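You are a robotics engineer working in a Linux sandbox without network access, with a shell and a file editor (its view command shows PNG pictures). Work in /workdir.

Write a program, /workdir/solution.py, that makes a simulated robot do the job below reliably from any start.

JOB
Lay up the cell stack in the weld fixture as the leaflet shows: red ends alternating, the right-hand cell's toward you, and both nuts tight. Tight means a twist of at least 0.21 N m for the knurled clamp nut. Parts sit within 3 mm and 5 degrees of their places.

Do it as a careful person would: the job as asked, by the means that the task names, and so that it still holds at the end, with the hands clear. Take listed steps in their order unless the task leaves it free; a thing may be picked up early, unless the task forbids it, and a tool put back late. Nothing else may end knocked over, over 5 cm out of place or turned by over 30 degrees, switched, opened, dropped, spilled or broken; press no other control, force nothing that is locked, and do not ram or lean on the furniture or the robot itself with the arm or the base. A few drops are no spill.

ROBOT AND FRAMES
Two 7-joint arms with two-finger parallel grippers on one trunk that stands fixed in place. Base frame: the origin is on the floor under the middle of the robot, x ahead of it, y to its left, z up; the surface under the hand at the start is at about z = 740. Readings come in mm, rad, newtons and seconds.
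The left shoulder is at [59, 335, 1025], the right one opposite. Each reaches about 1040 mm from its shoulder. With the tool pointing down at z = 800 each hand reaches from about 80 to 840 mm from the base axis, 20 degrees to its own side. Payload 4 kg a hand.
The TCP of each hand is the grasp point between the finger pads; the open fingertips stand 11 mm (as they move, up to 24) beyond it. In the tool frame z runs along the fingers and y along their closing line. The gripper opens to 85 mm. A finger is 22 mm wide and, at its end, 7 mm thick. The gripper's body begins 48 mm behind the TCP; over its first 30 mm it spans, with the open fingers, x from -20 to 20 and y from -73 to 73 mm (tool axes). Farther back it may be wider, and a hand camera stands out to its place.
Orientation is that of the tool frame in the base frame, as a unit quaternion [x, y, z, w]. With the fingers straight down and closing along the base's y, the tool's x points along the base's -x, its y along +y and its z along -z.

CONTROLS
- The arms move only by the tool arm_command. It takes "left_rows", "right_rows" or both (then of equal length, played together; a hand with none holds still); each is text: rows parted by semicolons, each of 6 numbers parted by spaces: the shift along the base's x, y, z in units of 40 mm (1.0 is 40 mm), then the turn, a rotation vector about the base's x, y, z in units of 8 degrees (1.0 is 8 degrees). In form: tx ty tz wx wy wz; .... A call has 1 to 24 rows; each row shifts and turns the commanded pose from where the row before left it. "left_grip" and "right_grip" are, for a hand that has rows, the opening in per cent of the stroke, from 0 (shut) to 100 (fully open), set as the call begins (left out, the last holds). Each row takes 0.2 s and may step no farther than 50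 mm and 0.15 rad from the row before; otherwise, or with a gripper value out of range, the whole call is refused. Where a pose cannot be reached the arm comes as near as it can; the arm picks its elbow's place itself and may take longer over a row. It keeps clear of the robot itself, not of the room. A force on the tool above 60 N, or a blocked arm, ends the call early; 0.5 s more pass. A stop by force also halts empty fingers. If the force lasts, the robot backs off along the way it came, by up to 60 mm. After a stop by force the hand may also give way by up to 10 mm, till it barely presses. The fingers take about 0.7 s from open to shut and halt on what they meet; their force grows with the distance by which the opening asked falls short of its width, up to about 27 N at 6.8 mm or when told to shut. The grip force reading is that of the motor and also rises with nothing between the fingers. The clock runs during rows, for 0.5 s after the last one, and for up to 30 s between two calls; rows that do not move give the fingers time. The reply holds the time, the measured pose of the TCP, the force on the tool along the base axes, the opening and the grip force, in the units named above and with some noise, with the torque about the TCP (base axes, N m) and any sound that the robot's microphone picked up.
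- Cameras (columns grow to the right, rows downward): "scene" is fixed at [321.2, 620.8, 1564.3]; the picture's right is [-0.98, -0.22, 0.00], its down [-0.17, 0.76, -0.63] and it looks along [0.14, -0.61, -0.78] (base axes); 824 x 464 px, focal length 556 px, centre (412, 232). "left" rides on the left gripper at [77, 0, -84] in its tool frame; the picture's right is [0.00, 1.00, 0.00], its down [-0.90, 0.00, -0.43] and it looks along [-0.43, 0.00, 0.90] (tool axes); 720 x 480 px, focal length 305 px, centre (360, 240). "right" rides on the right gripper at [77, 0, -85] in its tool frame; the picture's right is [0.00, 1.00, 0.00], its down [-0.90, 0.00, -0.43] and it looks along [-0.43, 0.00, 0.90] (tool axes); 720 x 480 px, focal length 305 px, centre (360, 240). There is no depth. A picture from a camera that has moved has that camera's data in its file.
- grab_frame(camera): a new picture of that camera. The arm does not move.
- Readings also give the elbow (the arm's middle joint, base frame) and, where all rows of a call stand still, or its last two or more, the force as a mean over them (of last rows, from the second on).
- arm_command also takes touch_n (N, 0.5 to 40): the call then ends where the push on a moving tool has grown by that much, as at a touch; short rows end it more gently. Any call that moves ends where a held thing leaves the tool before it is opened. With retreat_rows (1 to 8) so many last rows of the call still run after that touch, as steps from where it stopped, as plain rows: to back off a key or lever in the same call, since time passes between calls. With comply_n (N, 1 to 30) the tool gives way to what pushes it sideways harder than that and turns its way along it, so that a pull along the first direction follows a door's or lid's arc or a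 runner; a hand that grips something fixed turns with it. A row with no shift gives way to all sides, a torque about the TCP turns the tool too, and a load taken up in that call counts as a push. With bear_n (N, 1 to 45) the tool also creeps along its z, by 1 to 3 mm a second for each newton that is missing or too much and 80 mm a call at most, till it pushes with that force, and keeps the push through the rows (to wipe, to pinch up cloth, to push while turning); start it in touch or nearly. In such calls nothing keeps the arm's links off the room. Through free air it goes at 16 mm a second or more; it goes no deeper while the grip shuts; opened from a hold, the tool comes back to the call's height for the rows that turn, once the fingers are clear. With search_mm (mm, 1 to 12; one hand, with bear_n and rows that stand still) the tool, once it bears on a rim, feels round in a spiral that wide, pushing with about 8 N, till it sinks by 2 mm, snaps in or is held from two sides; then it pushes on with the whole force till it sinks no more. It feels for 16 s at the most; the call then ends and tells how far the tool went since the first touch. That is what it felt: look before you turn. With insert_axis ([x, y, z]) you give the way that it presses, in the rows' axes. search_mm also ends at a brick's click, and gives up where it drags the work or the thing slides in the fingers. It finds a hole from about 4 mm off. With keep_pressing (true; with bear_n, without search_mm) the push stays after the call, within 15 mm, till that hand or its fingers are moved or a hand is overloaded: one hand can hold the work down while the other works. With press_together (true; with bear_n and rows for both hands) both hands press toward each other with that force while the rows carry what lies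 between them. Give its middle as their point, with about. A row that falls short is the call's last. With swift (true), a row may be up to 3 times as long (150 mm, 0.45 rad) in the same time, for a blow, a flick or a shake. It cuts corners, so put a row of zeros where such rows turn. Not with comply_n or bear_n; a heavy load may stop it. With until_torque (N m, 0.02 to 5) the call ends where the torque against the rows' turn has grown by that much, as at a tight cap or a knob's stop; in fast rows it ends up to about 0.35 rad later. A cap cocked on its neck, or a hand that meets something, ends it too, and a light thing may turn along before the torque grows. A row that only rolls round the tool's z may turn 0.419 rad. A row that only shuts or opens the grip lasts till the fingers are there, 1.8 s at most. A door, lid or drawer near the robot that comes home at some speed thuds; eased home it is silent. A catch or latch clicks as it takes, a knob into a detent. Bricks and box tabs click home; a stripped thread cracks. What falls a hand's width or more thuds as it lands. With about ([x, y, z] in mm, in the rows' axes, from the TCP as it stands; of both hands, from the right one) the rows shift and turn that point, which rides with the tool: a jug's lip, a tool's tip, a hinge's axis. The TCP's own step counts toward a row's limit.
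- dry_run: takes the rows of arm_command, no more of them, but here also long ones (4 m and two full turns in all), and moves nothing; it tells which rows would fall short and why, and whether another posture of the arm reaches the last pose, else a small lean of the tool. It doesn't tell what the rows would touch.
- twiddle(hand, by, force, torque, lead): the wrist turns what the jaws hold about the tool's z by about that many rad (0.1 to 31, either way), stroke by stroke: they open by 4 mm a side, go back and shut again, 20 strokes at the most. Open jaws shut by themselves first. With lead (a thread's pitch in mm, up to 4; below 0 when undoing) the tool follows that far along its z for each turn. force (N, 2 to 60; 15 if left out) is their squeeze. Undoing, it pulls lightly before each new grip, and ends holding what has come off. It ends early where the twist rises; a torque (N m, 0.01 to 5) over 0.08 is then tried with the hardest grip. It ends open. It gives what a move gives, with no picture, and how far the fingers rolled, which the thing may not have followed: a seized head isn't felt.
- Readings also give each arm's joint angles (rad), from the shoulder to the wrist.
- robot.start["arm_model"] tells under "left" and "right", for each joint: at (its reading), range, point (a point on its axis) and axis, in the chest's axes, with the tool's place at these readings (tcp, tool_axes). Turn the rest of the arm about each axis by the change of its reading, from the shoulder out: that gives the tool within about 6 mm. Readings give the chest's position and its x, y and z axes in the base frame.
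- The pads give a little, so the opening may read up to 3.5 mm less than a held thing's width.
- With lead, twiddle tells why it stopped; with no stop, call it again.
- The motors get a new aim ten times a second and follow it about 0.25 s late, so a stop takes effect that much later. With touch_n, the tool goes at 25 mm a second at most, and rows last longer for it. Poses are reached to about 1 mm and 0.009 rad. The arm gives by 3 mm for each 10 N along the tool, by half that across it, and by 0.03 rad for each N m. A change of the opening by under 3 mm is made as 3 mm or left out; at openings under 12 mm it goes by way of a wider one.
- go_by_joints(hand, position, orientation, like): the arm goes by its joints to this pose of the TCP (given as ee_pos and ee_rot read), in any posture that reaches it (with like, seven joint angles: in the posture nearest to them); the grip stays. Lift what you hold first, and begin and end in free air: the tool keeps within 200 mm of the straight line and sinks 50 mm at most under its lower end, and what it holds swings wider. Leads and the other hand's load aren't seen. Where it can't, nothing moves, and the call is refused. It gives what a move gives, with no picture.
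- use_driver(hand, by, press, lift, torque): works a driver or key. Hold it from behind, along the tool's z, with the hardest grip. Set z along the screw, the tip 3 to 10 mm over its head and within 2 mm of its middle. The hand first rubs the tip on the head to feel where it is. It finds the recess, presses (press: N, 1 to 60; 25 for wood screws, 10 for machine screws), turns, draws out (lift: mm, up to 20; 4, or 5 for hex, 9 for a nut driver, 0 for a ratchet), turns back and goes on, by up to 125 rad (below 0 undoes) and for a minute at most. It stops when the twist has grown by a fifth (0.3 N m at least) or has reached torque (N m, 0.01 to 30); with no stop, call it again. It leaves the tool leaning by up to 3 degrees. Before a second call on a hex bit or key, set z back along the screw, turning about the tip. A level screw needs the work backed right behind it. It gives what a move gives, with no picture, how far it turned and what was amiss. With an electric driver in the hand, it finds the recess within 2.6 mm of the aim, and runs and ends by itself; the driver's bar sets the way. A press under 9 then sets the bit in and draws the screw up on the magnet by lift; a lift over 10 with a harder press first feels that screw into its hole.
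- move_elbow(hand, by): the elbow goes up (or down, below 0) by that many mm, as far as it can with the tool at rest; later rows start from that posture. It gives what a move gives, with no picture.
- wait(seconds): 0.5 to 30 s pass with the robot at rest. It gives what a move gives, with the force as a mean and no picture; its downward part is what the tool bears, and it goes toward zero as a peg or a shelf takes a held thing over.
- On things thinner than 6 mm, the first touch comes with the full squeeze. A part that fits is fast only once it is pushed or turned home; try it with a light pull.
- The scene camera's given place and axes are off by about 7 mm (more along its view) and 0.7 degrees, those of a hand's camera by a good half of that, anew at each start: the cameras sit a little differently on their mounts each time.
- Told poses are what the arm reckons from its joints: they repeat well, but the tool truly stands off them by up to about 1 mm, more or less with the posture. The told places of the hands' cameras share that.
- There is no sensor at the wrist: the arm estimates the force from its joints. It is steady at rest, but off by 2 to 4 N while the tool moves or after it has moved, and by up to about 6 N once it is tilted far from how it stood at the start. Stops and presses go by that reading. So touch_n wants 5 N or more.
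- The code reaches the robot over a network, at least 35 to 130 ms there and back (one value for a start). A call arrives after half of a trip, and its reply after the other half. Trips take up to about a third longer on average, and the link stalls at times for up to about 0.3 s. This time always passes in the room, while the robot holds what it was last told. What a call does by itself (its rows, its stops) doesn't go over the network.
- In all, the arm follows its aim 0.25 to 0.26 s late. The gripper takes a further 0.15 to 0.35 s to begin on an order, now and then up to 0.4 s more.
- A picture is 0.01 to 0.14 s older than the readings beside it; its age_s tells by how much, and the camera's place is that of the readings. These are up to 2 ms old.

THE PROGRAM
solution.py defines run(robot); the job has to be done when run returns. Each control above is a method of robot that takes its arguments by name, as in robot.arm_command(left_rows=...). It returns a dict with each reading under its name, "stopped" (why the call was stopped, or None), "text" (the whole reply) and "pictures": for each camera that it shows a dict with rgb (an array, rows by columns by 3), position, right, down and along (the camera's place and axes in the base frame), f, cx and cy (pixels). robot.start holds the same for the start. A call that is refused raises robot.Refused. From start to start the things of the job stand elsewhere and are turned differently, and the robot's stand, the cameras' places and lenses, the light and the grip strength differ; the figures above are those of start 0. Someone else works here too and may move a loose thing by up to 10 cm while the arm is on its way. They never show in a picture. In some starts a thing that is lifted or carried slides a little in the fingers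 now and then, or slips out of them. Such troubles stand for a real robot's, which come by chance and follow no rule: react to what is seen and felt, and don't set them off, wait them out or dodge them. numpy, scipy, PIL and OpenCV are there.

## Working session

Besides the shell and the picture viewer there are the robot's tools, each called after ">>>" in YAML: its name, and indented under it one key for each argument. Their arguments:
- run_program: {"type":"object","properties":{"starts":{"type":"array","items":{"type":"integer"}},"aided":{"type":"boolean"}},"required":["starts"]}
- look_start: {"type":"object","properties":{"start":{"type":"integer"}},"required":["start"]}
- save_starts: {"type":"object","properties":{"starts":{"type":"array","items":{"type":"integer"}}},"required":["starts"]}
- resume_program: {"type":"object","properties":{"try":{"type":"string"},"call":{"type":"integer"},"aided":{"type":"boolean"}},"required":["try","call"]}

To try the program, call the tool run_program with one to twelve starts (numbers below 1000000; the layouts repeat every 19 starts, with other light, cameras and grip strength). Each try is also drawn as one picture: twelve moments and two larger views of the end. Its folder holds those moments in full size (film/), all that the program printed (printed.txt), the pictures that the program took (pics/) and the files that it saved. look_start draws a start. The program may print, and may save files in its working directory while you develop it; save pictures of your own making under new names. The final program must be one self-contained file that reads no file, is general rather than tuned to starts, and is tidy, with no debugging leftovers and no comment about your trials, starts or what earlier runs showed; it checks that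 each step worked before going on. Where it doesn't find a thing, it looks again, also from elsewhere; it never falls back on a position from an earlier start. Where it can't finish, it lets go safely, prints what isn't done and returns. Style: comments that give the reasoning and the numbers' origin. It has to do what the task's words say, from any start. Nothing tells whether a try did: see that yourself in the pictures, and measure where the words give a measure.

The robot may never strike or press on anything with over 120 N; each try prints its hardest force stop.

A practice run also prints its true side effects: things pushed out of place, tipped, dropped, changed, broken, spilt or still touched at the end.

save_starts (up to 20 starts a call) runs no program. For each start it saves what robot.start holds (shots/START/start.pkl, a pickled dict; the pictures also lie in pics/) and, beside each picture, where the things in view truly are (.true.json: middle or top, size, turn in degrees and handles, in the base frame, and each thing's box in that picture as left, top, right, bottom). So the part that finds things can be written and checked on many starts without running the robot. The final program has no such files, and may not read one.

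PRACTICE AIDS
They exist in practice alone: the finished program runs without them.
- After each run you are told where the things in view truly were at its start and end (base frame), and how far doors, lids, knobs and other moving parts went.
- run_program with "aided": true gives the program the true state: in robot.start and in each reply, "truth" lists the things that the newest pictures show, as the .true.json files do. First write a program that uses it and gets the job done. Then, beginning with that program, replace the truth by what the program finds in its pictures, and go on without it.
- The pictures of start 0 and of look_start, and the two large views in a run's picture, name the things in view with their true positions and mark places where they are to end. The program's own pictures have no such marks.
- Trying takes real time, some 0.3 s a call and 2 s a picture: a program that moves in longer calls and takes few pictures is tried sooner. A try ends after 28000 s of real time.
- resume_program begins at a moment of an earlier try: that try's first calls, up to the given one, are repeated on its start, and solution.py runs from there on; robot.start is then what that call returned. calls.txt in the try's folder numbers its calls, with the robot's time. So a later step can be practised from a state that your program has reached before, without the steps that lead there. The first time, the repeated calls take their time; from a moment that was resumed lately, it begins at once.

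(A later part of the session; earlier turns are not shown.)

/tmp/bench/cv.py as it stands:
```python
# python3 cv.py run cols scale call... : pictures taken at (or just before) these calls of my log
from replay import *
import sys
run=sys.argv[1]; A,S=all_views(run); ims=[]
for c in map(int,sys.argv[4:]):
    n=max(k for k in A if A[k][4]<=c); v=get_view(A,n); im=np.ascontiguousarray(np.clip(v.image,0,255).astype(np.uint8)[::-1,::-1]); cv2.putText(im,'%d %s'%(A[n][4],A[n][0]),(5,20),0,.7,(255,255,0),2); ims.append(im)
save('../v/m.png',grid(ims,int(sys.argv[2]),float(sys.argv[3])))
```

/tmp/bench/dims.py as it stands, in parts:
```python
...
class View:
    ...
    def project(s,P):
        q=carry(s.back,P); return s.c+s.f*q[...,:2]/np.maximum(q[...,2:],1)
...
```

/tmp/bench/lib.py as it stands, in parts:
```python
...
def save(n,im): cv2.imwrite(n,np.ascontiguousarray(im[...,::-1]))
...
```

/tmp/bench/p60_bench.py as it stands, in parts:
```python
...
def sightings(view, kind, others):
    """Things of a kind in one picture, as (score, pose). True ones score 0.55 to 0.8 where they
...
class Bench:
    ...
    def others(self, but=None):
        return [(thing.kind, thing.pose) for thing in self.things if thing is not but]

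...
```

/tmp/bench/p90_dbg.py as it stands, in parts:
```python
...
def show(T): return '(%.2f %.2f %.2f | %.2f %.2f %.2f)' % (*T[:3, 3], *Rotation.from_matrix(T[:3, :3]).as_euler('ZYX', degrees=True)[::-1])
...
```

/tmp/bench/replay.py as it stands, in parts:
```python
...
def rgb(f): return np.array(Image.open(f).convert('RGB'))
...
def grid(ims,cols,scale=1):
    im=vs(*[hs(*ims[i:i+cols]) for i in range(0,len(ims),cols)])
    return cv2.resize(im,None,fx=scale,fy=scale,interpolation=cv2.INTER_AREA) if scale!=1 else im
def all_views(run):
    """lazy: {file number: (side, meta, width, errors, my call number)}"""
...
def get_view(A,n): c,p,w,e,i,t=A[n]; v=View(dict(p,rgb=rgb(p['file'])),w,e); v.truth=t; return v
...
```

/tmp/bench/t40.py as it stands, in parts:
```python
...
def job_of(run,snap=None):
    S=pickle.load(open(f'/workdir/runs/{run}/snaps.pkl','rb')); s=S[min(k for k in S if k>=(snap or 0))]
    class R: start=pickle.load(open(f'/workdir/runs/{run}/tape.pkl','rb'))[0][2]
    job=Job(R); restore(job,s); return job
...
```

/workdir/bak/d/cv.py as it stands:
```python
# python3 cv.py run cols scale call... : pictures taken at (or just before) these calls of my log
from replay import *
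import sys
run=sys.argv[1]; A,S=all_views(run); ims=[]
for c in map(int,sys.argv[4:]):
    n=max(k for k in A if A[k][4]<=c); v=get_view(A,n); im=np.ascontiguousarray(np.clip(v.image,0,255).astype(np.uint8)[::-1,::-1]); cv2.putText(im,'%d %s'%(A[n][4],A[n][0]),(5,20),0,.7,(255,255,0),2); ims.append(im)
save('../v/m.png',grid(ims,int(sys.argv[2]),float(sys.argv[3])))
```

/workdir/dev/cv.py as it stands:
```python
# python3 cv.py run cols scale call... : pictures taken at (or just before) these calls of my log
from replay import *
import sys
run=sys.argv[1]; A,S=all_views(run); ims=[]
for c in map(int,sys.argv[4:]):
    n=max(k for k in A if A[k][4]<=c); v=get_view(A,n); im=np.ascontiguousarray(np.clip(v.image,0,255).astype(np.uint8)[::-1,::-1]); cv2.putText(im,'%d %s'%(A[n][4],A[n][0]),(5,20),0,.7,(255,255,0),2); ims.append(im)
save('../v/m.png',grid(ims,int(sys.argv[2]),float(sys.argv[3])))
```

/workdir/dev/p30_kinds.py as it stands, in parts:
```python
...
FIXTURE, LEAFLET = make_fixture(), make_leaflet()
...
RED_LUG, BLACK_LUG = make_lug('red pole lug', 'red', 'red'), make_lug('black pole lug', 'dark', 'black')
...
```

```bash
cd /workdir/dev; sed -n 150,262p p30*.py; grep -n "def on_mat" -A8 p65*.py
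```

```text
        walls = [-66] + [y + b * half for y, half in windows for b in (-1, 1)] + [66]
        for y0, y1 in zip(walls[::2], walls[1::2]):
            kind.solid((a * 41.85, y0, 0), (a * 68.15, y1, 8))
        for y, half in windows:
            kind.frame(a * TERMINAL_X, y, 8, 13.15, half)
    kind.solid((-14.7, -110, 0), (14.7, 110, 8))
    kind.solid((-11, -50, 8), (11, 50, 22.7))
    kind.solid((-9.1, -50, 22.7), (9.1, 50, 24.6))
    kind.frame(0, 0, 24.6, 9.1, 50)
    kind.frame(-30.5, -46.2, 8, 8.7, 12.15)             # the red label
    kind.paint('red', (-36, -25), (-54.5, -38), 8)
    kind.paint('dark', (-4, 4), (-40, -15, 15, 40), 25)
    kind.paint('dark', (-28, 32), (-25, 0, 25), 8)
    for a in (-1, 1):
        kind.edge((a * 74, -66, 8), (a * 74, 66, 8), Z, Z)
        kind.edge((-14.7, a * 110, 8), (14.7, a * 110, 8), Z, Z)
        kind.ring(0, a * STUD_Y, 8, 4.55)
        for b in (-1, 1):
            kind.edge((b * 14.7, a * 66, 8), (b * 74, a * 66, 8), Z, Z)
            kind.edge((b * 14.7, a * 66, 8), (b * 14.7, a * 110, 8), Z, Z)
        kind.paint('dark', (-10, 10), (a * 78, a * 104), 8)
        kind.paint('bench', (a * TERMINAL_X,), (-45, -15, 15, 45), 4)
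    return kind


def make_nut():
    """A knurled disc on a hub."""
    kind = Kind('clamp nut', 2, 15.5, 0, 1.5, ('yellow', 'brass'))
    kind.rests += [(0, 180), (0, 90)]
    for z, radius, face in ((15, 14.65, Z), (15, 4.4, Z), (6, 14.65, -Z), (0, 7.5, -Z), (0, 4.4, -Z)):
        kind.ring(0, 0, z, radius, face)
    kind.rod(0, 0, 14.5, 6, 15)
    kind.rod(0, 0, 7.5, 0, 6, False)
    kind.coat_rod('yellow', 14, 6, 15)
    kind.coat_disc('yellow', 12, 6, -Z)
    kind.coat_disc('yellow', 12, 15, Z)
    kind.paint_ring('brass', 10, 10, 15)
    kind.paint_ring('no brass', 25, 25, 10)
    kind.paint_ring('bench', 27, 27, 8)
    return kind


def make_lug(name, colour, side_colour):
    """The sleeve's side mirrors the copper foot."""
    kind = Kind(name, 1, 22.2, 180, 1.2, (side_colour, 'metal'))
    kind.rests += [(0, 98), (102, 0)]
    kind.frame(0, 0, 2, 12, 10.5)
    kind.frame(0, 0, 0, 12, 10.5, -Z)
    kind.solid((-12, -10.5, 0), (12, 10.5, 2))
    kind.coat('metal', *kind.boxes[0], (-Z,))
    kind.coat_disc('metal', 7, 0, -Z)
    kind.rod(0, 0, 7.75, 2, 20.3)
    kind.coat_rod(side_colour, 7.2, 6, 20.3)
    kind.coat_disc(side_colour, 6.2, 20.3, Z)
    kind.coat_disc('metal', 2, 22.2, Z)
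    kind.ring(0, 0, 20.3, 7.75)
    kind.ring(0, 0, 22.2, 4)
    kind.paint_ring(colour, 6.2, 6.2, 19)
    kind.paint('metal', (0,), (0,), 22.2)
    kind.paint('metal', (-9.5, 9.5), (-8, 8), 2)
    kind.paint_ring('bench', 24, 24, 6)
    return kind


def make_bridge():
    kind = Kind('bridge busbar', 3, 20, 180, 1.5, ('orange', 'metal'))
    kind.rests += [(90, 0), (0, 180), (0, 140)]
    kind.frame(0, 0, 2.5, 12, 26)
    kind.frame(0, 0, 0, 12, 26, -Z)
    kind.solid((-12, -26, 0), (12, 26, 2.4))
    kind.coat('metal', *kind.boxes[0], (-Z,))
    kind.block((-12, -7.9, 2.5), (12, 7.9, 17.8))
    kind.coat('orange', *kind.boxes[1], (X, -X, Y, -Y))
    kind.paint('orange', (0, -8, 8), (0, -4, 4), 19)
    for a in (-1, 1):
        kind.paint('metal', (-8, 0, 8), (a * 17, a * 23), 2.5)
    kind.paint_ring('bench', 24, 38, 5)
    return kind


FIXTURE, LEAFLET = make_fixture(), make_leaflet()
SEPARATOR = make_sheet('separator', 3, 3, 80, 'yellow', 'yellow')
PLATE = make_sheet('pressure plate', 2, 7.6, 83.5, 'pale', 'grey')
CELL, CARRIER, NUT, BRIDGE = make_cell(), make_carrier(), make_nut(), make_bridge()
RED_LUG, BLACK_LUG = make_lug('red pole lug', 'red', 'red'), make_lug('black pole lug', 'dark', 'black')
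SHEETS, LUGS, BUSBARS = (SEPARATOR, PLATE), (RED_LUG, BLACK_LUG), (BRIDGE, RED_LUG, BLACK_LUG)
SMALL = (NUT, *BUSBARS)
PARTS = (CELL, CARRIER, SEPARATOR, PLATE, BRIDGE, NUT, RED_LUG, BLACK_LUG)      # large ones first
RACKS = (make_rack('sheet rack', 75, 100, 30, [(y, 5, PLATE) if abs(y) == 80 else (y, 2.3, SEPARATOR) for y in range(-80, 81, 40)]),
         make_rack('cell rack', 80, 116, 21, [(y, 14.25, CELL) for y in range(-87, 88, 58)]))


def fingertip(width):
    """How far the fingertips stand beyond the TCP: the fingers swing on links 57 mm long."""
    return math.sqrt(57.15 ** 2 - (36.6 - (85 - width) / 2) ** 2) - 32.9


def make_fingers(width):
    """The fingers and their links at an opening, in the tool frame."""
    shape, tip, half = Shape(2.0), fingertip(width), width / 2
    shape.solid((-20, -40, -90), (20, 40, -52))
    for a in (-1, 1):
        for half_x, y0, y1, z0, z1 in ((11, half, half + 7.5, tip - 7, tip),
                                       (11, half, half + 12, tip - 41, tip - 7),
                                       (13.5, half, half + 21, tip - 46, tip - 41),
                                       (13.5, half, half + 31, tip - 62, tip - 46),
                                       (18, half / 2, 62 + width / 7, -100, tip - 58)):
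            shape.solid((-half_x, a * y0, z0), (half_x, a * y1, z1))
    return shape


@functools.lru_cache(64)
def make_gripper(width):
116:def on_mat(kind, T):
117-    return shifted(T, (BENCH_Z - bounds(solids([(kind, T)]))[0][:, 2].min()) * Z)
118-
119-
120-def laid_flat(kind, T):
121-    """The nearest pose in which a thing lies square on the mat."""
122-    middle, up = carry(T, kind.height / 2 * Z), max([*T[:3, :3].T, *-T[:3, :3].T], key=lambda axis: axis[2])
123-    return on_mat(kind, nudge([*middle, *Rotation.align_vectors([Z], [up])[0].as_rotvec(degrees=True)]) @ shifted(T, -middle))
124-
```

```bash
cd /workdir/dev; grep -v "  held\|anchor\|TRUTH gauge\|in hand\|not allowed\|  new" ../runs/036_start54/log.txt | awk '/INJECT drop black/{f=1} f' | cut -c1-230 | head -24; echo; grep -v "  held\|anchor\|TRUTH gauge\|in hand\|not allowed\|  new\|hover\|inspect\|gripped\|fed \|seated" ../runs/036_start56/log.txt | awk '/INJECT drop cell/{f=1} f' | cut -c1-230 | head -40
```

```text
[832 1827s] INJECT drop black pole lug 3 17
[834 1829s]    !! arm_command None ['heard: thud']
[835 1831s] TROUBLE the black pole lug slipped out of the fingers
[843 1847s]   sighting black pole lug [631.68 -61.91 740.  ] 0.27 (714.93 -80.71 750.70 | -103.76 -0.02 -164.26) TRUTH (array([0.15, 0.09, 0.94]), 98, 106.0)
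[852 1904s]   sighting black pole lug [717.85 -91.09 740.  ] 0.27 (715.32 -80.67 751.25 | -106.22 -1.97 -165.41) TRUTH (array([0.09, 0.02, 0.85]), 98, 106.0)
[853 1904s] red lug   right cost 2.6 place side [ 0  0 22  0  0  0] w 16 depth 14.7 lean 0 (355.16 -152.48 739.63 | -0.07 0.19 12.57) -> (491.95 -109.43 848.80 | 0.00 0.00 0.01)
[855 1929s]   inspect True (-0.14 0.27 0.01 | 0.00 -0.00 0.20)
[858 1932s]   hover [0.71 0.6 ] 0.81 (0.17 0.13 0.14 | -0.02 -0.00 0.17) (355.09 -152.09 739.78 | -0.09 0.18 12.94)
[861 1936s]   gripped 15.9 25.8 [-0.7  0.7  0.2] (-0.06 -0.07 0.16 | 0.34 0.10 0.20)
[875 1949s]   fed False short 0 (0.19 -0.54 0.89 | -0.10 -0.04 0.36) [-3.  -0.7  5.9]
[882 1957s]   seated [0.7  0.67] 0.69 (-0.05 -0.19 -0.56 | -0.03 -0.49 -0.25) [0.69 0.69]
[883 1957s] SHOVE black pole lug right 16.6 0 0 [717.91 -56.9  771.94  -0.     0.   -90.  ] [ 717.91 -263.9   771.94   -0.      0.    -90.  ]
[889 1991s]   shoved None [ 717.91 -263.9   771.94   -0.      0.    -90.  ] [-1.2 -0.9  0.9]
[891 1996s] TROUBLE the black pole lug had to be pushed from where it lay
[900 2021s] TROUBLE the black pole lug could not be taken as it lay
[913 2083s]   sighting black pole lug [ 814.97 -152.71  740.  ] 0.14 (719.55 -280.66 737.80 | 11.07 0.94 173.21) TRUTH (array([ 0.37, -8.47,  0.3 ]), 98, 90.0)
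[947 2200s] TROUBLE the black pole lug could not be taken as it lay
[960 2263s]   sighting black pole lug [ 803.11 -150.94  740.  ] 0.16 (720.06 -278.97 737.92 | 2.23 7.41 -168.76) TRUTH (array([ 1.43, -8.18,  0.08]), 98, 90.0)
[970 2316s] TROUBLE the black pole lug could not be taken as it lay
[983 2378s]   sighting black pole lug [ 807.82 -151.43  740.  ] 0.16 (721.20 -283.16 742.20 | -20.93 -1.67 9.77) TRUTH (array([-0.23, -7.7 , -3.56]), 98, 90.0)
[993 2437s]   sighting black pole lug [ 720.23 -279.3   740.  ] 0.23 (718.30 -276.69 750.13 | 165.43 82.03 78.51) TRUTH (array([1.08, 0.67, 0.36]), 98, 90.0)
[1027 2548s] TROUBLE the black pole lug could not be taken as it lay
[1040 2610s]   sighting black pole lug [ 805.28 -150.98  740.  ] 0.15 (718.25 -279.90 738.40 | 11.92 -15.16 171.48) TRUTH (array([-1.4 , -8.95,  0.12]), 98, 90.0)
[1050 2668s] TROUBLE the black pole lug could not be taken as it lay

[341 697s] INJECT drop cell 10 31
[344 702s] TROUBLE the cell slipped out of the fingers
[353 721s]   sighting cell [516.03  39.03 740.  ] 0.44 (631.07 40.38 767.58 | -89.53 11.97 9.86) TRUTH (array([ 1.98, -1.19,  1.04]), 90, 10.0)
[362 765s]   sighting cell [623.36  85.22 740.  ] 0.41 (631.07 40.47 768.32 | -90.46 12.12 10.05) TRUTH (array([ 2.3 , -1.22,  1.05]), 90, 10.0)
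[363 765s] cell 3 from the right   left cost 2.8 place side [  0   0  91   0   0 180] w 26 depth 14.0 lean 12 (530.23 176.90 745.30 | -0.13 -0.13 0.03) -> (495.19 -48.84 754.00 | 0.00 0.00 -179.94)
[391 838s] cell 1 from the right   left cost 3.4 place side [  0   0  91   0   0 180] w 26 depth 14.0 lean 12 (530.15 235.09 745.06 | 0.10 -0.10 0.07) -> (495.26 -109.50 754.00 | 0.00 0.00 -179.94)
[423 892s] cell 2 from the right   left cost 4.3 place side [  0   0  91   0   0 180] w 26 depth 14.0 lean 6 (414.92 408.49 739.52 | 0.48 0.06 -36.63) -> (495.23 -79.17 754.00 | 0.00 0.00 0.06)
[453 939s] SHOVE cell left 23.2 0 19.2 [623.05  85.26 821.91  -0.    -0.    -0.  ] [623.05 125.26 821.91  -0.    -0.    -0.  ]
[458 972s]   shoved None [622.92 124.01 808.03  -0.11   0.11  -0.11] [  1.1 -12.1  19.1]
[460 976s] TROUBLE the cell had to be pushed from where it lay
[469 1001s]   sighting cell [626.82 112.81 740.  ] 0.41 (634.87 49.89 765.30 | -88.71 11.03 7.44) TRUTH (array([ 2.07, -1.01,  1.65]), 90, 7.0)
[470 1001s] SHOVE cell left 14.1 45 0 [630.23  10.81 784.47 -20.    -0.25  90.72] [627.39 237.79 784.47 -20.    -0.25  90.72]
[476 1053s]   shoved None [627.39 237.79 784.47 -20.    -0.25  90.72] [ 1.4 -2.9  4.3]
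[478 1057s] TROUBLE the cell had to be pushed from where it lay
[487 1080s]   sighting cell [629.66 320.13 740.  ] 0.42 (646.71 245.12 765.01 | -90.26 9.15 -3.27) TRUTH (array([ 1.62, -0.54,  1.2 ]), 91, 0.0)
[488 1080s] SHOVE cell left 13.6 45 0 [651.25 359.01 781.79   0.    -0.    88.35] [649.89 312.02 781.79   0.    -0.    88.35]
[492 1122s]   shoved None [649.89 312.02 781.79   0.    -0.    88.35] [-1.7  6.8  4.1]
[494 1126s] TROUBLE the cell had to be pushed from where it lay
[503 1150s]   sighting cell [649.54 246.71 740.  ] 0.41 (647.92 214.78 763.38 | -89.36 9.26 -2.30) TRUTH (array([ 2.09, -1.24,  2.09]), 90, -2.0)
[504 1150s] SHOVE cell left 12.0 45 0 [649.83 193.63 763.79   0.    -0.    90.  ] [649.83 240.63 763.79   0.    -0.    90.  ]
[508 1193s]   shoved None [649.83 240.63 763.79   0.    -0.    90.  ] [-0.1 -2.8  1.6]
[510 1197s] TROUBLE the cell had to be pushed from where it lay
[519 1221s]   sighting cell [649.93 306.73 740.  ] 0.42 (648.06 252.28 764.14 | -89.88 9.18 -1.30) TRUTH (array([ 1.85, -0.77,  1.76]), 90, 0.0)
[520 1221s] SHOVE cell left 14.0 45 0 [649.11 373.41 772.47 -20.     0.    90.  ] [649.11 326.41 772.47 -20.     0.    90.  ]
[524 1263s]   shoved None [649.11 326.41 772.47 -20.     0.    90.  ] [-0.3  2.   1.8]
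[526 1267s] TROUBLE the cell had to be pushed from where it lay
[535 1291s]   sighting cell [648.5  251.74 740.  ] 0.42 (649.76 219.77 763.65 | -89.36 9.21 -0.12) TRUTH (array([ 2.06, -1.27,  1.83]), 90, 0.0)
[536 1291s] SHOVE cell left 13.8 45 0 [655.01 336.13 769.79   0.    -0.    85.9 ] [651.65 289.25 769.79   0.    -0.    85.9 ]
[540 1333s]   shoved None [651.65 289.25 769.79   0.    -0.    85.9 ] [1.5 4.7 1.2]
[542 1337s] TROUBLE the cell had to be pushed from where it lay
[551 1361s]   sighting cell [646.4  219.46 740.  ] 0.41 (646.35 188.98 764.83 | -90.58 9.19 -3.10) TRUTH (array([ 2.15, -1.41,  1.65]), 91, 0.0)
[552 1361s] SHOVE cell left 12.6 45 0 [649.39 166.37 763.79   0.     0.    90.55] [648.94 213.37 763.79   0.     0.    90.55]
[556 1404s]   shoved None [648.94 213.37 763.79   0.     0.    90.55] [ 1.1 -3.9  4.4]
[558 1408s] TROUBLE the cell had to be pushed from where it lay
[567 1432s]   sighting cell [648.91 279.84 740.  ] 0.4 (648.32 224.59 764.36 | -89.70 9.27 0.55) TRUTH (array([ 2.1 , -1.09,  1.39]), 90, 0.0)
[568 1432s] SHOVE cell left 15.9 45 0 [715.46 202.55 784.47 -14.14 -14.14 135.  ] [682.23 235.78 784.47 -14.14 -14.14 135.  ]
[573 1477s]   shoved None [682.23 235.78 784.47 -14.14 -14.14 135.  ] [ 4.5 -2.5  2.6]
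[575 1481s] TROUBLE the cell had to be pushed from where it lay
[577 1486s] real time 1498 cpu 600
```

```bash
cd /workdir/dev; python3 cv.py 036_start56 2 0.75 346 349 560 563; cp ../v/m.png ../v/a.png;  python3 cv.py 036_start54 2 0.75 837 841 893 897
```

```text
(no output)
```

View /workdir/v/a.png

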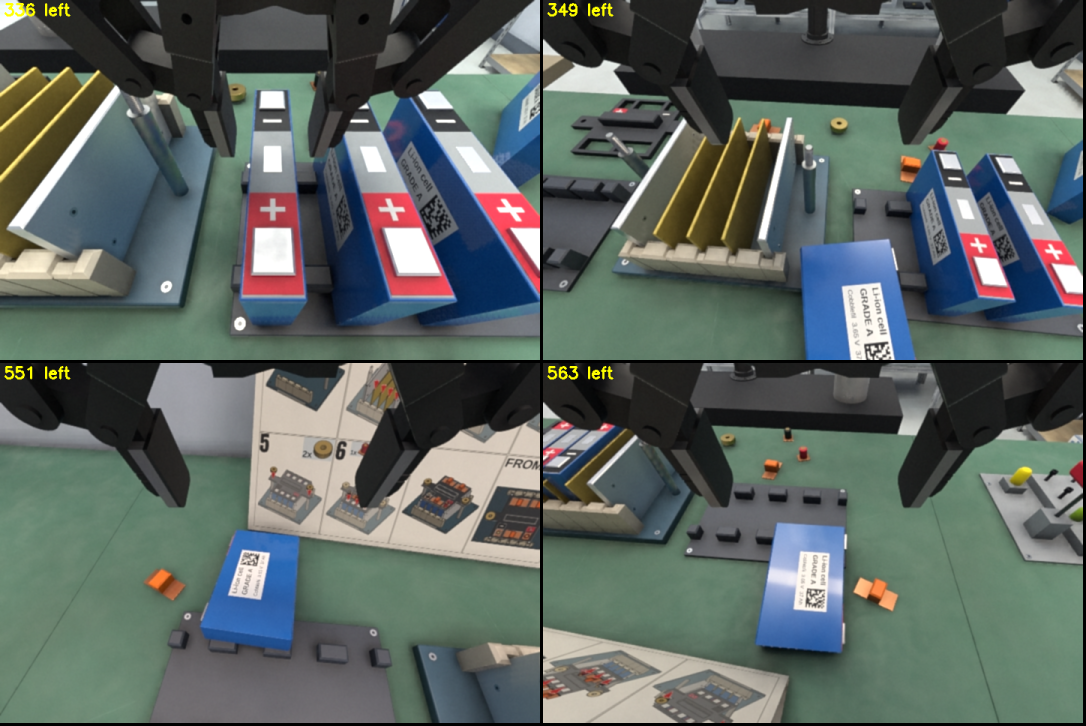

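View /workdir/v/m.png

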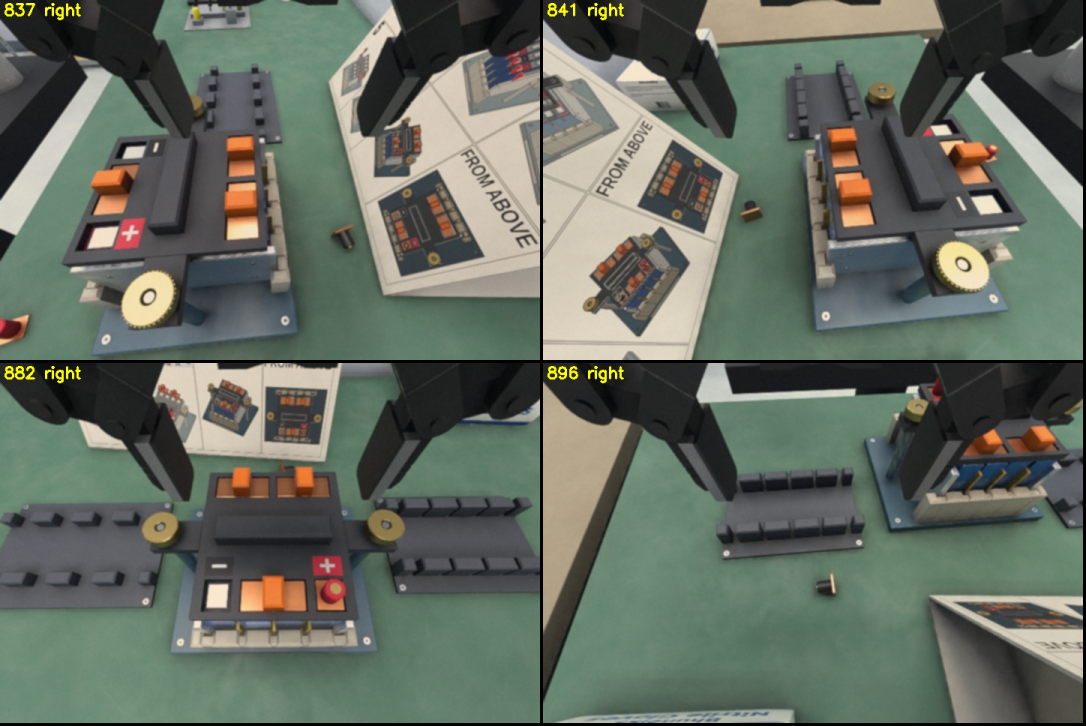

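```bash
cd /workdir/dev; awk -F'[][ ]' '$2>=891 && $2<=962' ../runs/036_start54/log.txt | cut -c1-200; cat t74.py; cat t40.py | head -40; cat p65*.py | sed -n 60,179p
```

```text
[891 1996s] TROUBLE the black pole lug had to be pushed from where it lay
[900 2021s]   new black pole lug (814.97 -152.71 740.38 | -0.00 -0.02 -5.54) 0.66
[900 2021s] TROUBLE the black pole lug could not be taken as it lay
[913 2083s]   sighting black pole lug [ 814.97 -152.71  740.  ] 0.14 (719.55 -280.66 737.80 | 11.07 0.94 173.21) TRUTH (array([ 0.37, -8.47,  0.3 ]), 98, 90.0)
[947 2200s]   new black pole lug (803.11 -150.94 739.86 | 0.00 -0.01 -5.88) 0.69
[947 2200s] TROUBLE the black pole lug could not be taken as it lay
[960 2263s]   sighting black pole lug [ 803.11 -150.94  740.  ] 0.16 (720.06 -278.97 737.92 | 2.23 7.41 -168.76) TRUTH (array([ 1.43, -8.18,  0.08]), 98, 90.0)
from t40 import *
job=job_of('033_start49',190); A,S=all_views('033_start49'); views=[get_view(A,n) for n in [k for k in A if A[k][4]<=199][-4:]]; b=job.bench
b.take_in(views); sc,th=fallen_sighting(views,CELL,b,np.array([671,238,740.]),180); print(sc,show(th.pose)); b.things.append(th)
for p in job.places[:5]: p.move=p.move or 1
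m=report(job,th); P=Planner(job.hands,b,th)
for (h,g),c in sorted(P.picks.items(),key=lambda kv:kv[1])[:5]: print(h.side,round(c,1),gshow(g),h.numbers(th.pose@g.pick))
for c,h,w,a,z,pr in P.pushes()[:4]: print('push',round(c,1),h.side,w,pr,h.numbers(a),h.numbers(z))
# offline planner test on fallen poses
from replay import *
import sys
def job_of(run,snap=None):
    S=pickle.load(open(f'/workdir/runs/{run}/snaps.pkl','rb')); s=S[min(k for k in S if k>=(snap or 0))]
    class R: start=pickle.load(open(f'/workdir/runs/{run}/tape.pkl','rb'))[0][2]
    job=Job(R); restore(job,s); return job
def rest_on_floor(kind,T,z=740): return shifted(T,(z-bounds(solids([(kind,T)]))[0][:,2].min())*Z)
def report(job,thing,tag=''):
    t=time.time(); p=Planner(job.hands,job.bench,thing); place=next(q for q in job.places if q.kind is thing.kind and not q.move); t1=time.time()
    d=p.direct(place); i=p.indirect(place); m=min(d+i,key=lambda m:m.cost,default=None)
    print(tag,thing.kind.name[:9],show(inv(job.fixture.pose)@thing.pose@pose((0,0,thing.kind.height/2))),'picks',len(p.picks),'direct',len(d),'ind',len(i),'t %.1f %.1f'%(t1-t,time.time()-t1),
          '' if m is None else ('%s %.1f %s %s'%(m.hand.side,m.cost,'relay' if m.relay else 'direct' if m.place else 'stage',gshow(m.grasp))))
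    return m
if __name__=='__main__':
    job=job_of('020_start4'); F=job.fixture.pose; rng=np.random.default_rng(1)
    for t in job.bench.things: print(t.kind.name,show(inv(F)@t.pose))
    for kind,rests in ((SEPARATOR,[pose(roll=90)]),(PLATE,[pose(roll=90)]),(CELL,[pose(roll=90)]),(NUT,[pose(roll=90)]),(RED_LUG,[pose(roll=100),pose(pitch=101)]),(BRIDGE,[pose(pitch=90),pose(roll=180),pose(roll=133)])):
        thing=job.bench.loose(kind)[0]; old=thing.pose
        for rest in rests:
          for n in range(4):
            for _ in range(500):
                T=rest_on_floor(kind,F@pose((rng.uniform(-200,50),rng.uniform(-300,300),0),rng.uniform(0,360))@rest@pose((0,0,-kind.height/2)))
                if gap(solids([(kind,T)]),solids(job.bench.others(thing)))>10: break
            thing.pose=T; report(job,thing)
        thing.pose=old
    colours, points, normals = (np.array(part) for part in zip(*kind.skin))
    colours = np.array([kind.colours.index(name) for name in colours])
    skin = np.float32(points - kind.height / 2 * Z) @ np.float32(turns.inv().as_matrix()) + np.float32(places[:, None])
    middle, _, half = (part[0] for part in solids([(kind, pose(-kind.height / 2 * Z))]))
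    bulk = places + turns.apply(middle), turns.inv().as_matrix(), np.tile(half, (len(places), 1))
    total = strict * np.minimum(gaps(bulk, clues[0].obstacles, -2) + 2, 0) / 400
    for one in clues:
        sight, worth = one.view.camera[:3, 3] - places, one.at(skin, colours)
        area = np.maximum(turns.inv().apply(sight) @ normals.T, 0) / np.linalg.norm(sight, axis=1, keepdims=True)
        total = total + (np.where(worth < 0, strict * worth, worth) * area).mean(1) / len(clues)
    return total


def leaders(places, scores, count):
    """The numbers of the best few, of which no more than about a third are from one spot."""
    order = np.argsort(-scores)[:6 * count]
    near = np.linalg.norm(places[order, None] - places[order], axis=2) < 40
    return order[np.argsort(np.tril(near, -1).sum(1) > count / 3, kind='stable')[:count]]


def fallen_guesses(clues, kind, near, radius, chance):
    """Poses of any tilt at which a thing covers the most clues, best first. They are climbed
    toward from many random ones, set where the pictures agree on one of its colours, and where
    there is something for it to lie on."""
    size = max(np.abs(point).max() for _, point, _ in kind.skin)
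    places = near + chance.uniform((-radius, -radius, 2), (radius, radius, 145), (int(4.5 * radius ** 2), 3))
    votes = np.max([sum(one.at(np.float32(places), n) for one in clues) for n in range(len(kind.colours))], 0)
    places = places[np.argsort(-votes)[:3000]]
    afloat = gaps((places, np.tile(np.eye(3), (len(places), 1, 1)), 0 * places), clues[0].obstacles, size) >= size
    places = np.tile(places[np.argsort(afloat, kind='stable')[:300]], (20, 1))
    # Half of them lie level, as most things come to.
    rests = np.array(kind.rests)[chance.integers(len(kind.rests), size=3000)] * chance.choice((-1, 1), (3000, 1))
    turns = Rotation.concatenate([Rotation.from_euler('ZYX', np.c_[chance.uniform(0, 360, 3000), rests], degrees=True),
                                  Rotation.random(3000, chance)])
    scores = cover(clues, kind, places, turns, 0.5)
    for count, strict in zip(np.geomspace(400, 20, 30).astype(int), np.geomspace(0.5, 3, 30)):
        # Each pose is replaced by the best of a family of its own, which lie at all sorts of distances.
        family = leaders(places, scores, count)[:, None].repeat(2400 // count, 1)
        steps = np.geomspace(0.25, 0.005, family.size)[chance.permutation(family.size), None]
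        steps[::family.shape[1]] = 0
        places = places[family.ravel()] + chance.normal(0, 0.7 * size, (family.size, 3)) * steps
        turns = Rotation.from_rotvec(chance.normal(0, 1, (family.size, 3)) * steps) * turns[family.ravel()]
        scores = cover(clues, kind, places, turns, strict)
        best = scores.reshape(family.shape).argmax(1) + np.arange(count) * family.shape[1]
        places, turns, scores = places[best], turns[best], scores[best]
    return [nudge([*places[n], *turns[n].as_rotvec(degrees=True)]) @ pose(-kind.height / 2 * Z) for n in leaders(places, scores, 10)]


def tumbled_fit(views, kind, T, reach, others):
    """Fits a thing that may lie any way. Gives its pose and the share of its edges that are met."""
    middle = T @ pose((0, 0, kind.height / 2))
    turn = reach * (1 if kind.height > 24 else 4)
    T, _ = settle(views, kind, T, (reach, reach, reach, turn, turn, turn if kind.period else 1e-3), reach, others, middle)
    return T, edges_met(views, kind, T, others)


def on_mat(kind, T):
    return shifted(T, (BENCH_Z - bounds(solids([(kind, T)]))[0][:, 2].min()) * Z)


def laid_flat(kind, T):
    """The nearest pose in which a thing lies square on the mat."""
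    middle, up = carry(T, kind.height / 2 * Z), max([*T[:3, :3].T, *-T[:3, :3].T], key=lambda axis: axis[2])
    return on_mat(kind, nudge([*middle, *Rotation.align_vectors([Z], [up])[0].as_rotvec(degrees=True)]) @ shifted(T, -middle))


def fallen_sighting(views, kind, bench, near, radius):
    """The likeliest sighting of a missing thing that may lie any way: its score, and the thing."""
    clues, fits = [Clues(view, kind, bench) for view in views], []
    middle, chance = pose(kind.height / 2 * Z), np.random.default_rng(0)

    def rate(start, reach):
        T, edges = tumbled_fit(views, kind, start, reach, bench.firm(kind))
        worth = cover(clues, kind, (T @ middle)[None, :3, 3], Rotation.from_matrix(T[None, :3, :3]), 1)[0]
        log('    ', round(edges, 2), round(worth, 2), bench.has_room(kind, T), show(T @ middle)) if VERBOSE else 0  # dbg
        lies = bench.has_room(kind, T) and gap(solids([(kind, T)]), clues[0].obstacles) < 10
        fits.append((edges * max(worth, 0) ** 0.25 * (1 if lies else 0.4), T))
        fits.sort(key=lambda one: -one[0])

    # The guesses go by chance, so they are made anew while they lead to little.
    for enough in (0.25, 0.15, 0):
        for start in fallen_guesses(clues, kind, near, radius, chance):
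            rate(start, 3)
            rate(tumbled_fit([one.view for one in clues], kind, start, kind.height / 7, bench.firm(kind))[0], 3)
        if not 0.01 < fits[0][0] < enough:
            break
    # Colours leave the pose rather open where they are those of the background, so edges have to tell.
    spot = carry(fits[0][1], middle[:3, 3])
    for (pitch, roll), yaw in itertools.product(kind.rests if kind in SMALL and fits[0][0] > 0.05 else (), range(0, 360, 24)):
        rate(on_mat(kind, pose(spot, yaw, pitch, roll) @ inv(middle)), 4)
    for _ in range(3):
        best = fits[0][1]
        for start in [best] + [turned_over(kind, best, axis) for axis in (X, Y, Z) if kind not in SHEETS]:
            rate(start, 3)
            rate(laid_flat(kind, start), 3 + kind.height / 20)
        if not 0.05 < fits[0][0] < 0.45:
            break
        for n in range(20):
            step = chance.normal(0, (*kind.height / np.array([5, 16, 12]), 8, 3, 3))
            rate(fits[n % 4][1] @ middle @ nudge(step) @ inv(middle), 3 + kind.height / 20)
    score, T = fits[0]
    # Sheets are the same either way up.
    thing = Thing(kind, turned_over(kind, T, X) if kind in SHEETS and T[2, 2] < 0 else T)
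    thing.views = views
    return score, thing


def hunches(views, kind, bench):
    """The three spots on the bench over which the pictures agree best on a missing thing's colour."""
    votes = np.zeros((3, *bench.bare.shape), np.float32)
    for view in views:
        clues = Clues(view, kind, bench)
        votes += [clues.at(np.float32(bench.GRID[:, :, 0] + z * Z), 0) for z in (10, 30, 60)]
    votes = cv2.GaussianBlur(np.maximum(votes.max(0), 0) * bench.is_ours(bench.GRID[:, :, 0]), (0, 0), kind.height / 25)
    for _ in range(3):
        if not votes.any():
            break
        spot = bench.GRID[np.unravel_index(votes.argmax(), votes.shape)][0]
        votes[np.linalg.norm(bench.GRID[:, :, 0] - spot, axis=2) < 120] = 0
        yield spot
```

```bash
cd /workdir/dev; cat > t77.py <<'E'
from t40 import *
run='036_start54'; A,S=all_views(run); ks=[k for k in A if 892<=A[k][4]<=900]; views=[get_view(A,n) for n in ks]
job=job_of(run,891); print([(t.kind.name,show(t.pose)) for t in job.bench.things if t.kind in (LEAFLET,FIXTURE)])
ims=[]
for v in views:
    p=v.project(np.array([814.97,-152.71,750.])); print(p, [ (round(s,2),show(T)) for s,T in sightings(v,BLACK_LUG,job.bench.others())][:2])
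    im=v.rgb.copy() if hasattr(v,'rgb') else rgb(v.raw[0]['file']); cv2.circle(im,tuple(int(a) for a in p),25,(255,0,255),1); ims.append(im)
save('m',grid(ims,2,0.8))
E
grep -n "def save" -A3 lib.py; python3 t77.py; grep -n "def make_leaflet" -A16 p30*.py
```

```text
5:def save(n,im): cv2.imwrite(n,np.ascontiguousarray(im[...,::-1]))
6-def vs(*ims):
7-    w=max(i.shape[1] for i in ims); return np.vstack([np.pad(i,((0,4),(0,w-i.shape[1]),(0,0))) for i in ims])
8-def hs(*ims):
[('weld fixture', '(546.94 -63.92 740.00 | 0.00 0.00 0.01)'), ('leaflet', '(766.91 58.13 740.00 | 0.00 0.00 -5.00)')]
[288.43 294.77] [(np.float64(0.15), '(657.56 -242.46 739.61 | -0.00 0.01 159.67)'), (np.float64(0.47), '(804.67 -151.98 740.37 | 0.00 0.00 -4.41)')]
[170.53  85.84] [(np.float64(0.1), '(719.85 -285.92 739.52 | -0.07 0.01 89.90)'), (np.float64(0.48), '(809.41 -151.91 740.11 | -0.00 -0.00 -5.66)')]
[478.86 -27.84] [(np.float64(0.15), '(663.84 -402.18 739.56 | -0.01 0.01 -99.75)'), (np.float64(0.18), '(663.60 -227.42 739.87 | 0.02 0.01 42.96)')]
[491.15 250.12] [(np.float64(0.19), '(713.12 -287.38 740.36 | -0.00 0.04 68.36)'), (np.float64(0.12), '(757.87 -159.09 739.97 | 0.02 0.02 -153.06)')]
86:def make_leaflet():
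87-    """An A3 tent card, 424 wide, that leans back by 30 degrees from its foot line."""
88-    kind = Kind('leaflet', 1, 260, 360, 6.0, ('grey',))
89-    for z in range(0, 260, 20):
90-        kind.solid((0.577 * z, -215, z), (200, 215, z + 20))
91-    return kind
92-
93-
94-RACK_FLOOR = 5.0
95-
96-
97-def make_rack(name, half_x, half_y, height, slots):
98-    """Two rows of teeth on a base. slots: for each its y, its half width and the kind it takes."""
99-    kind = Kind(name, 1, height, 180, 3.0, ('dark',))
100-    kind.slots = slots
101-    kind.frame(0, 0, RACK_FLOOR, half_x, half_y)
102-    kind.solid((-half_x, -half_y, 0), (half_x, half_y, RACK_FLOOR))Traceback (most recent call last):
  File "/workdir/dev/t77.py", line 8, in <module>
    save('m',grid(ims,2,0.8))
    ~~~~^^^^^^^^^^^^^^^^^^^^^
  File "/workdir/dev/lib.py", line 5, in save
    def save(n,im): cv2.imwrite(n,np.ascontiguousarray(im[...,::-1]))
                    ~~~~~~~~~~~^^^^^^^^^^^^^^^^^^^^^^^^^^^^^^^^^^^^^^
cv2.error: OpenCV(4.12.0) /io/opencv/modules/imgcodecs/src/loadsave.cpp:1051: error: (-2:Unspecified error) could not find a writer for the specified extension in function 'imwrite_'
```

```bash
cd /workdir/dev; sed -i "s#save('m'#save('../v/m.png'#; s#grid(ims,2,0.8)#grid(ims[:2],2,1)#" t77.py; python3 t77.py >/dev/null
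```

```text
(no output)
```

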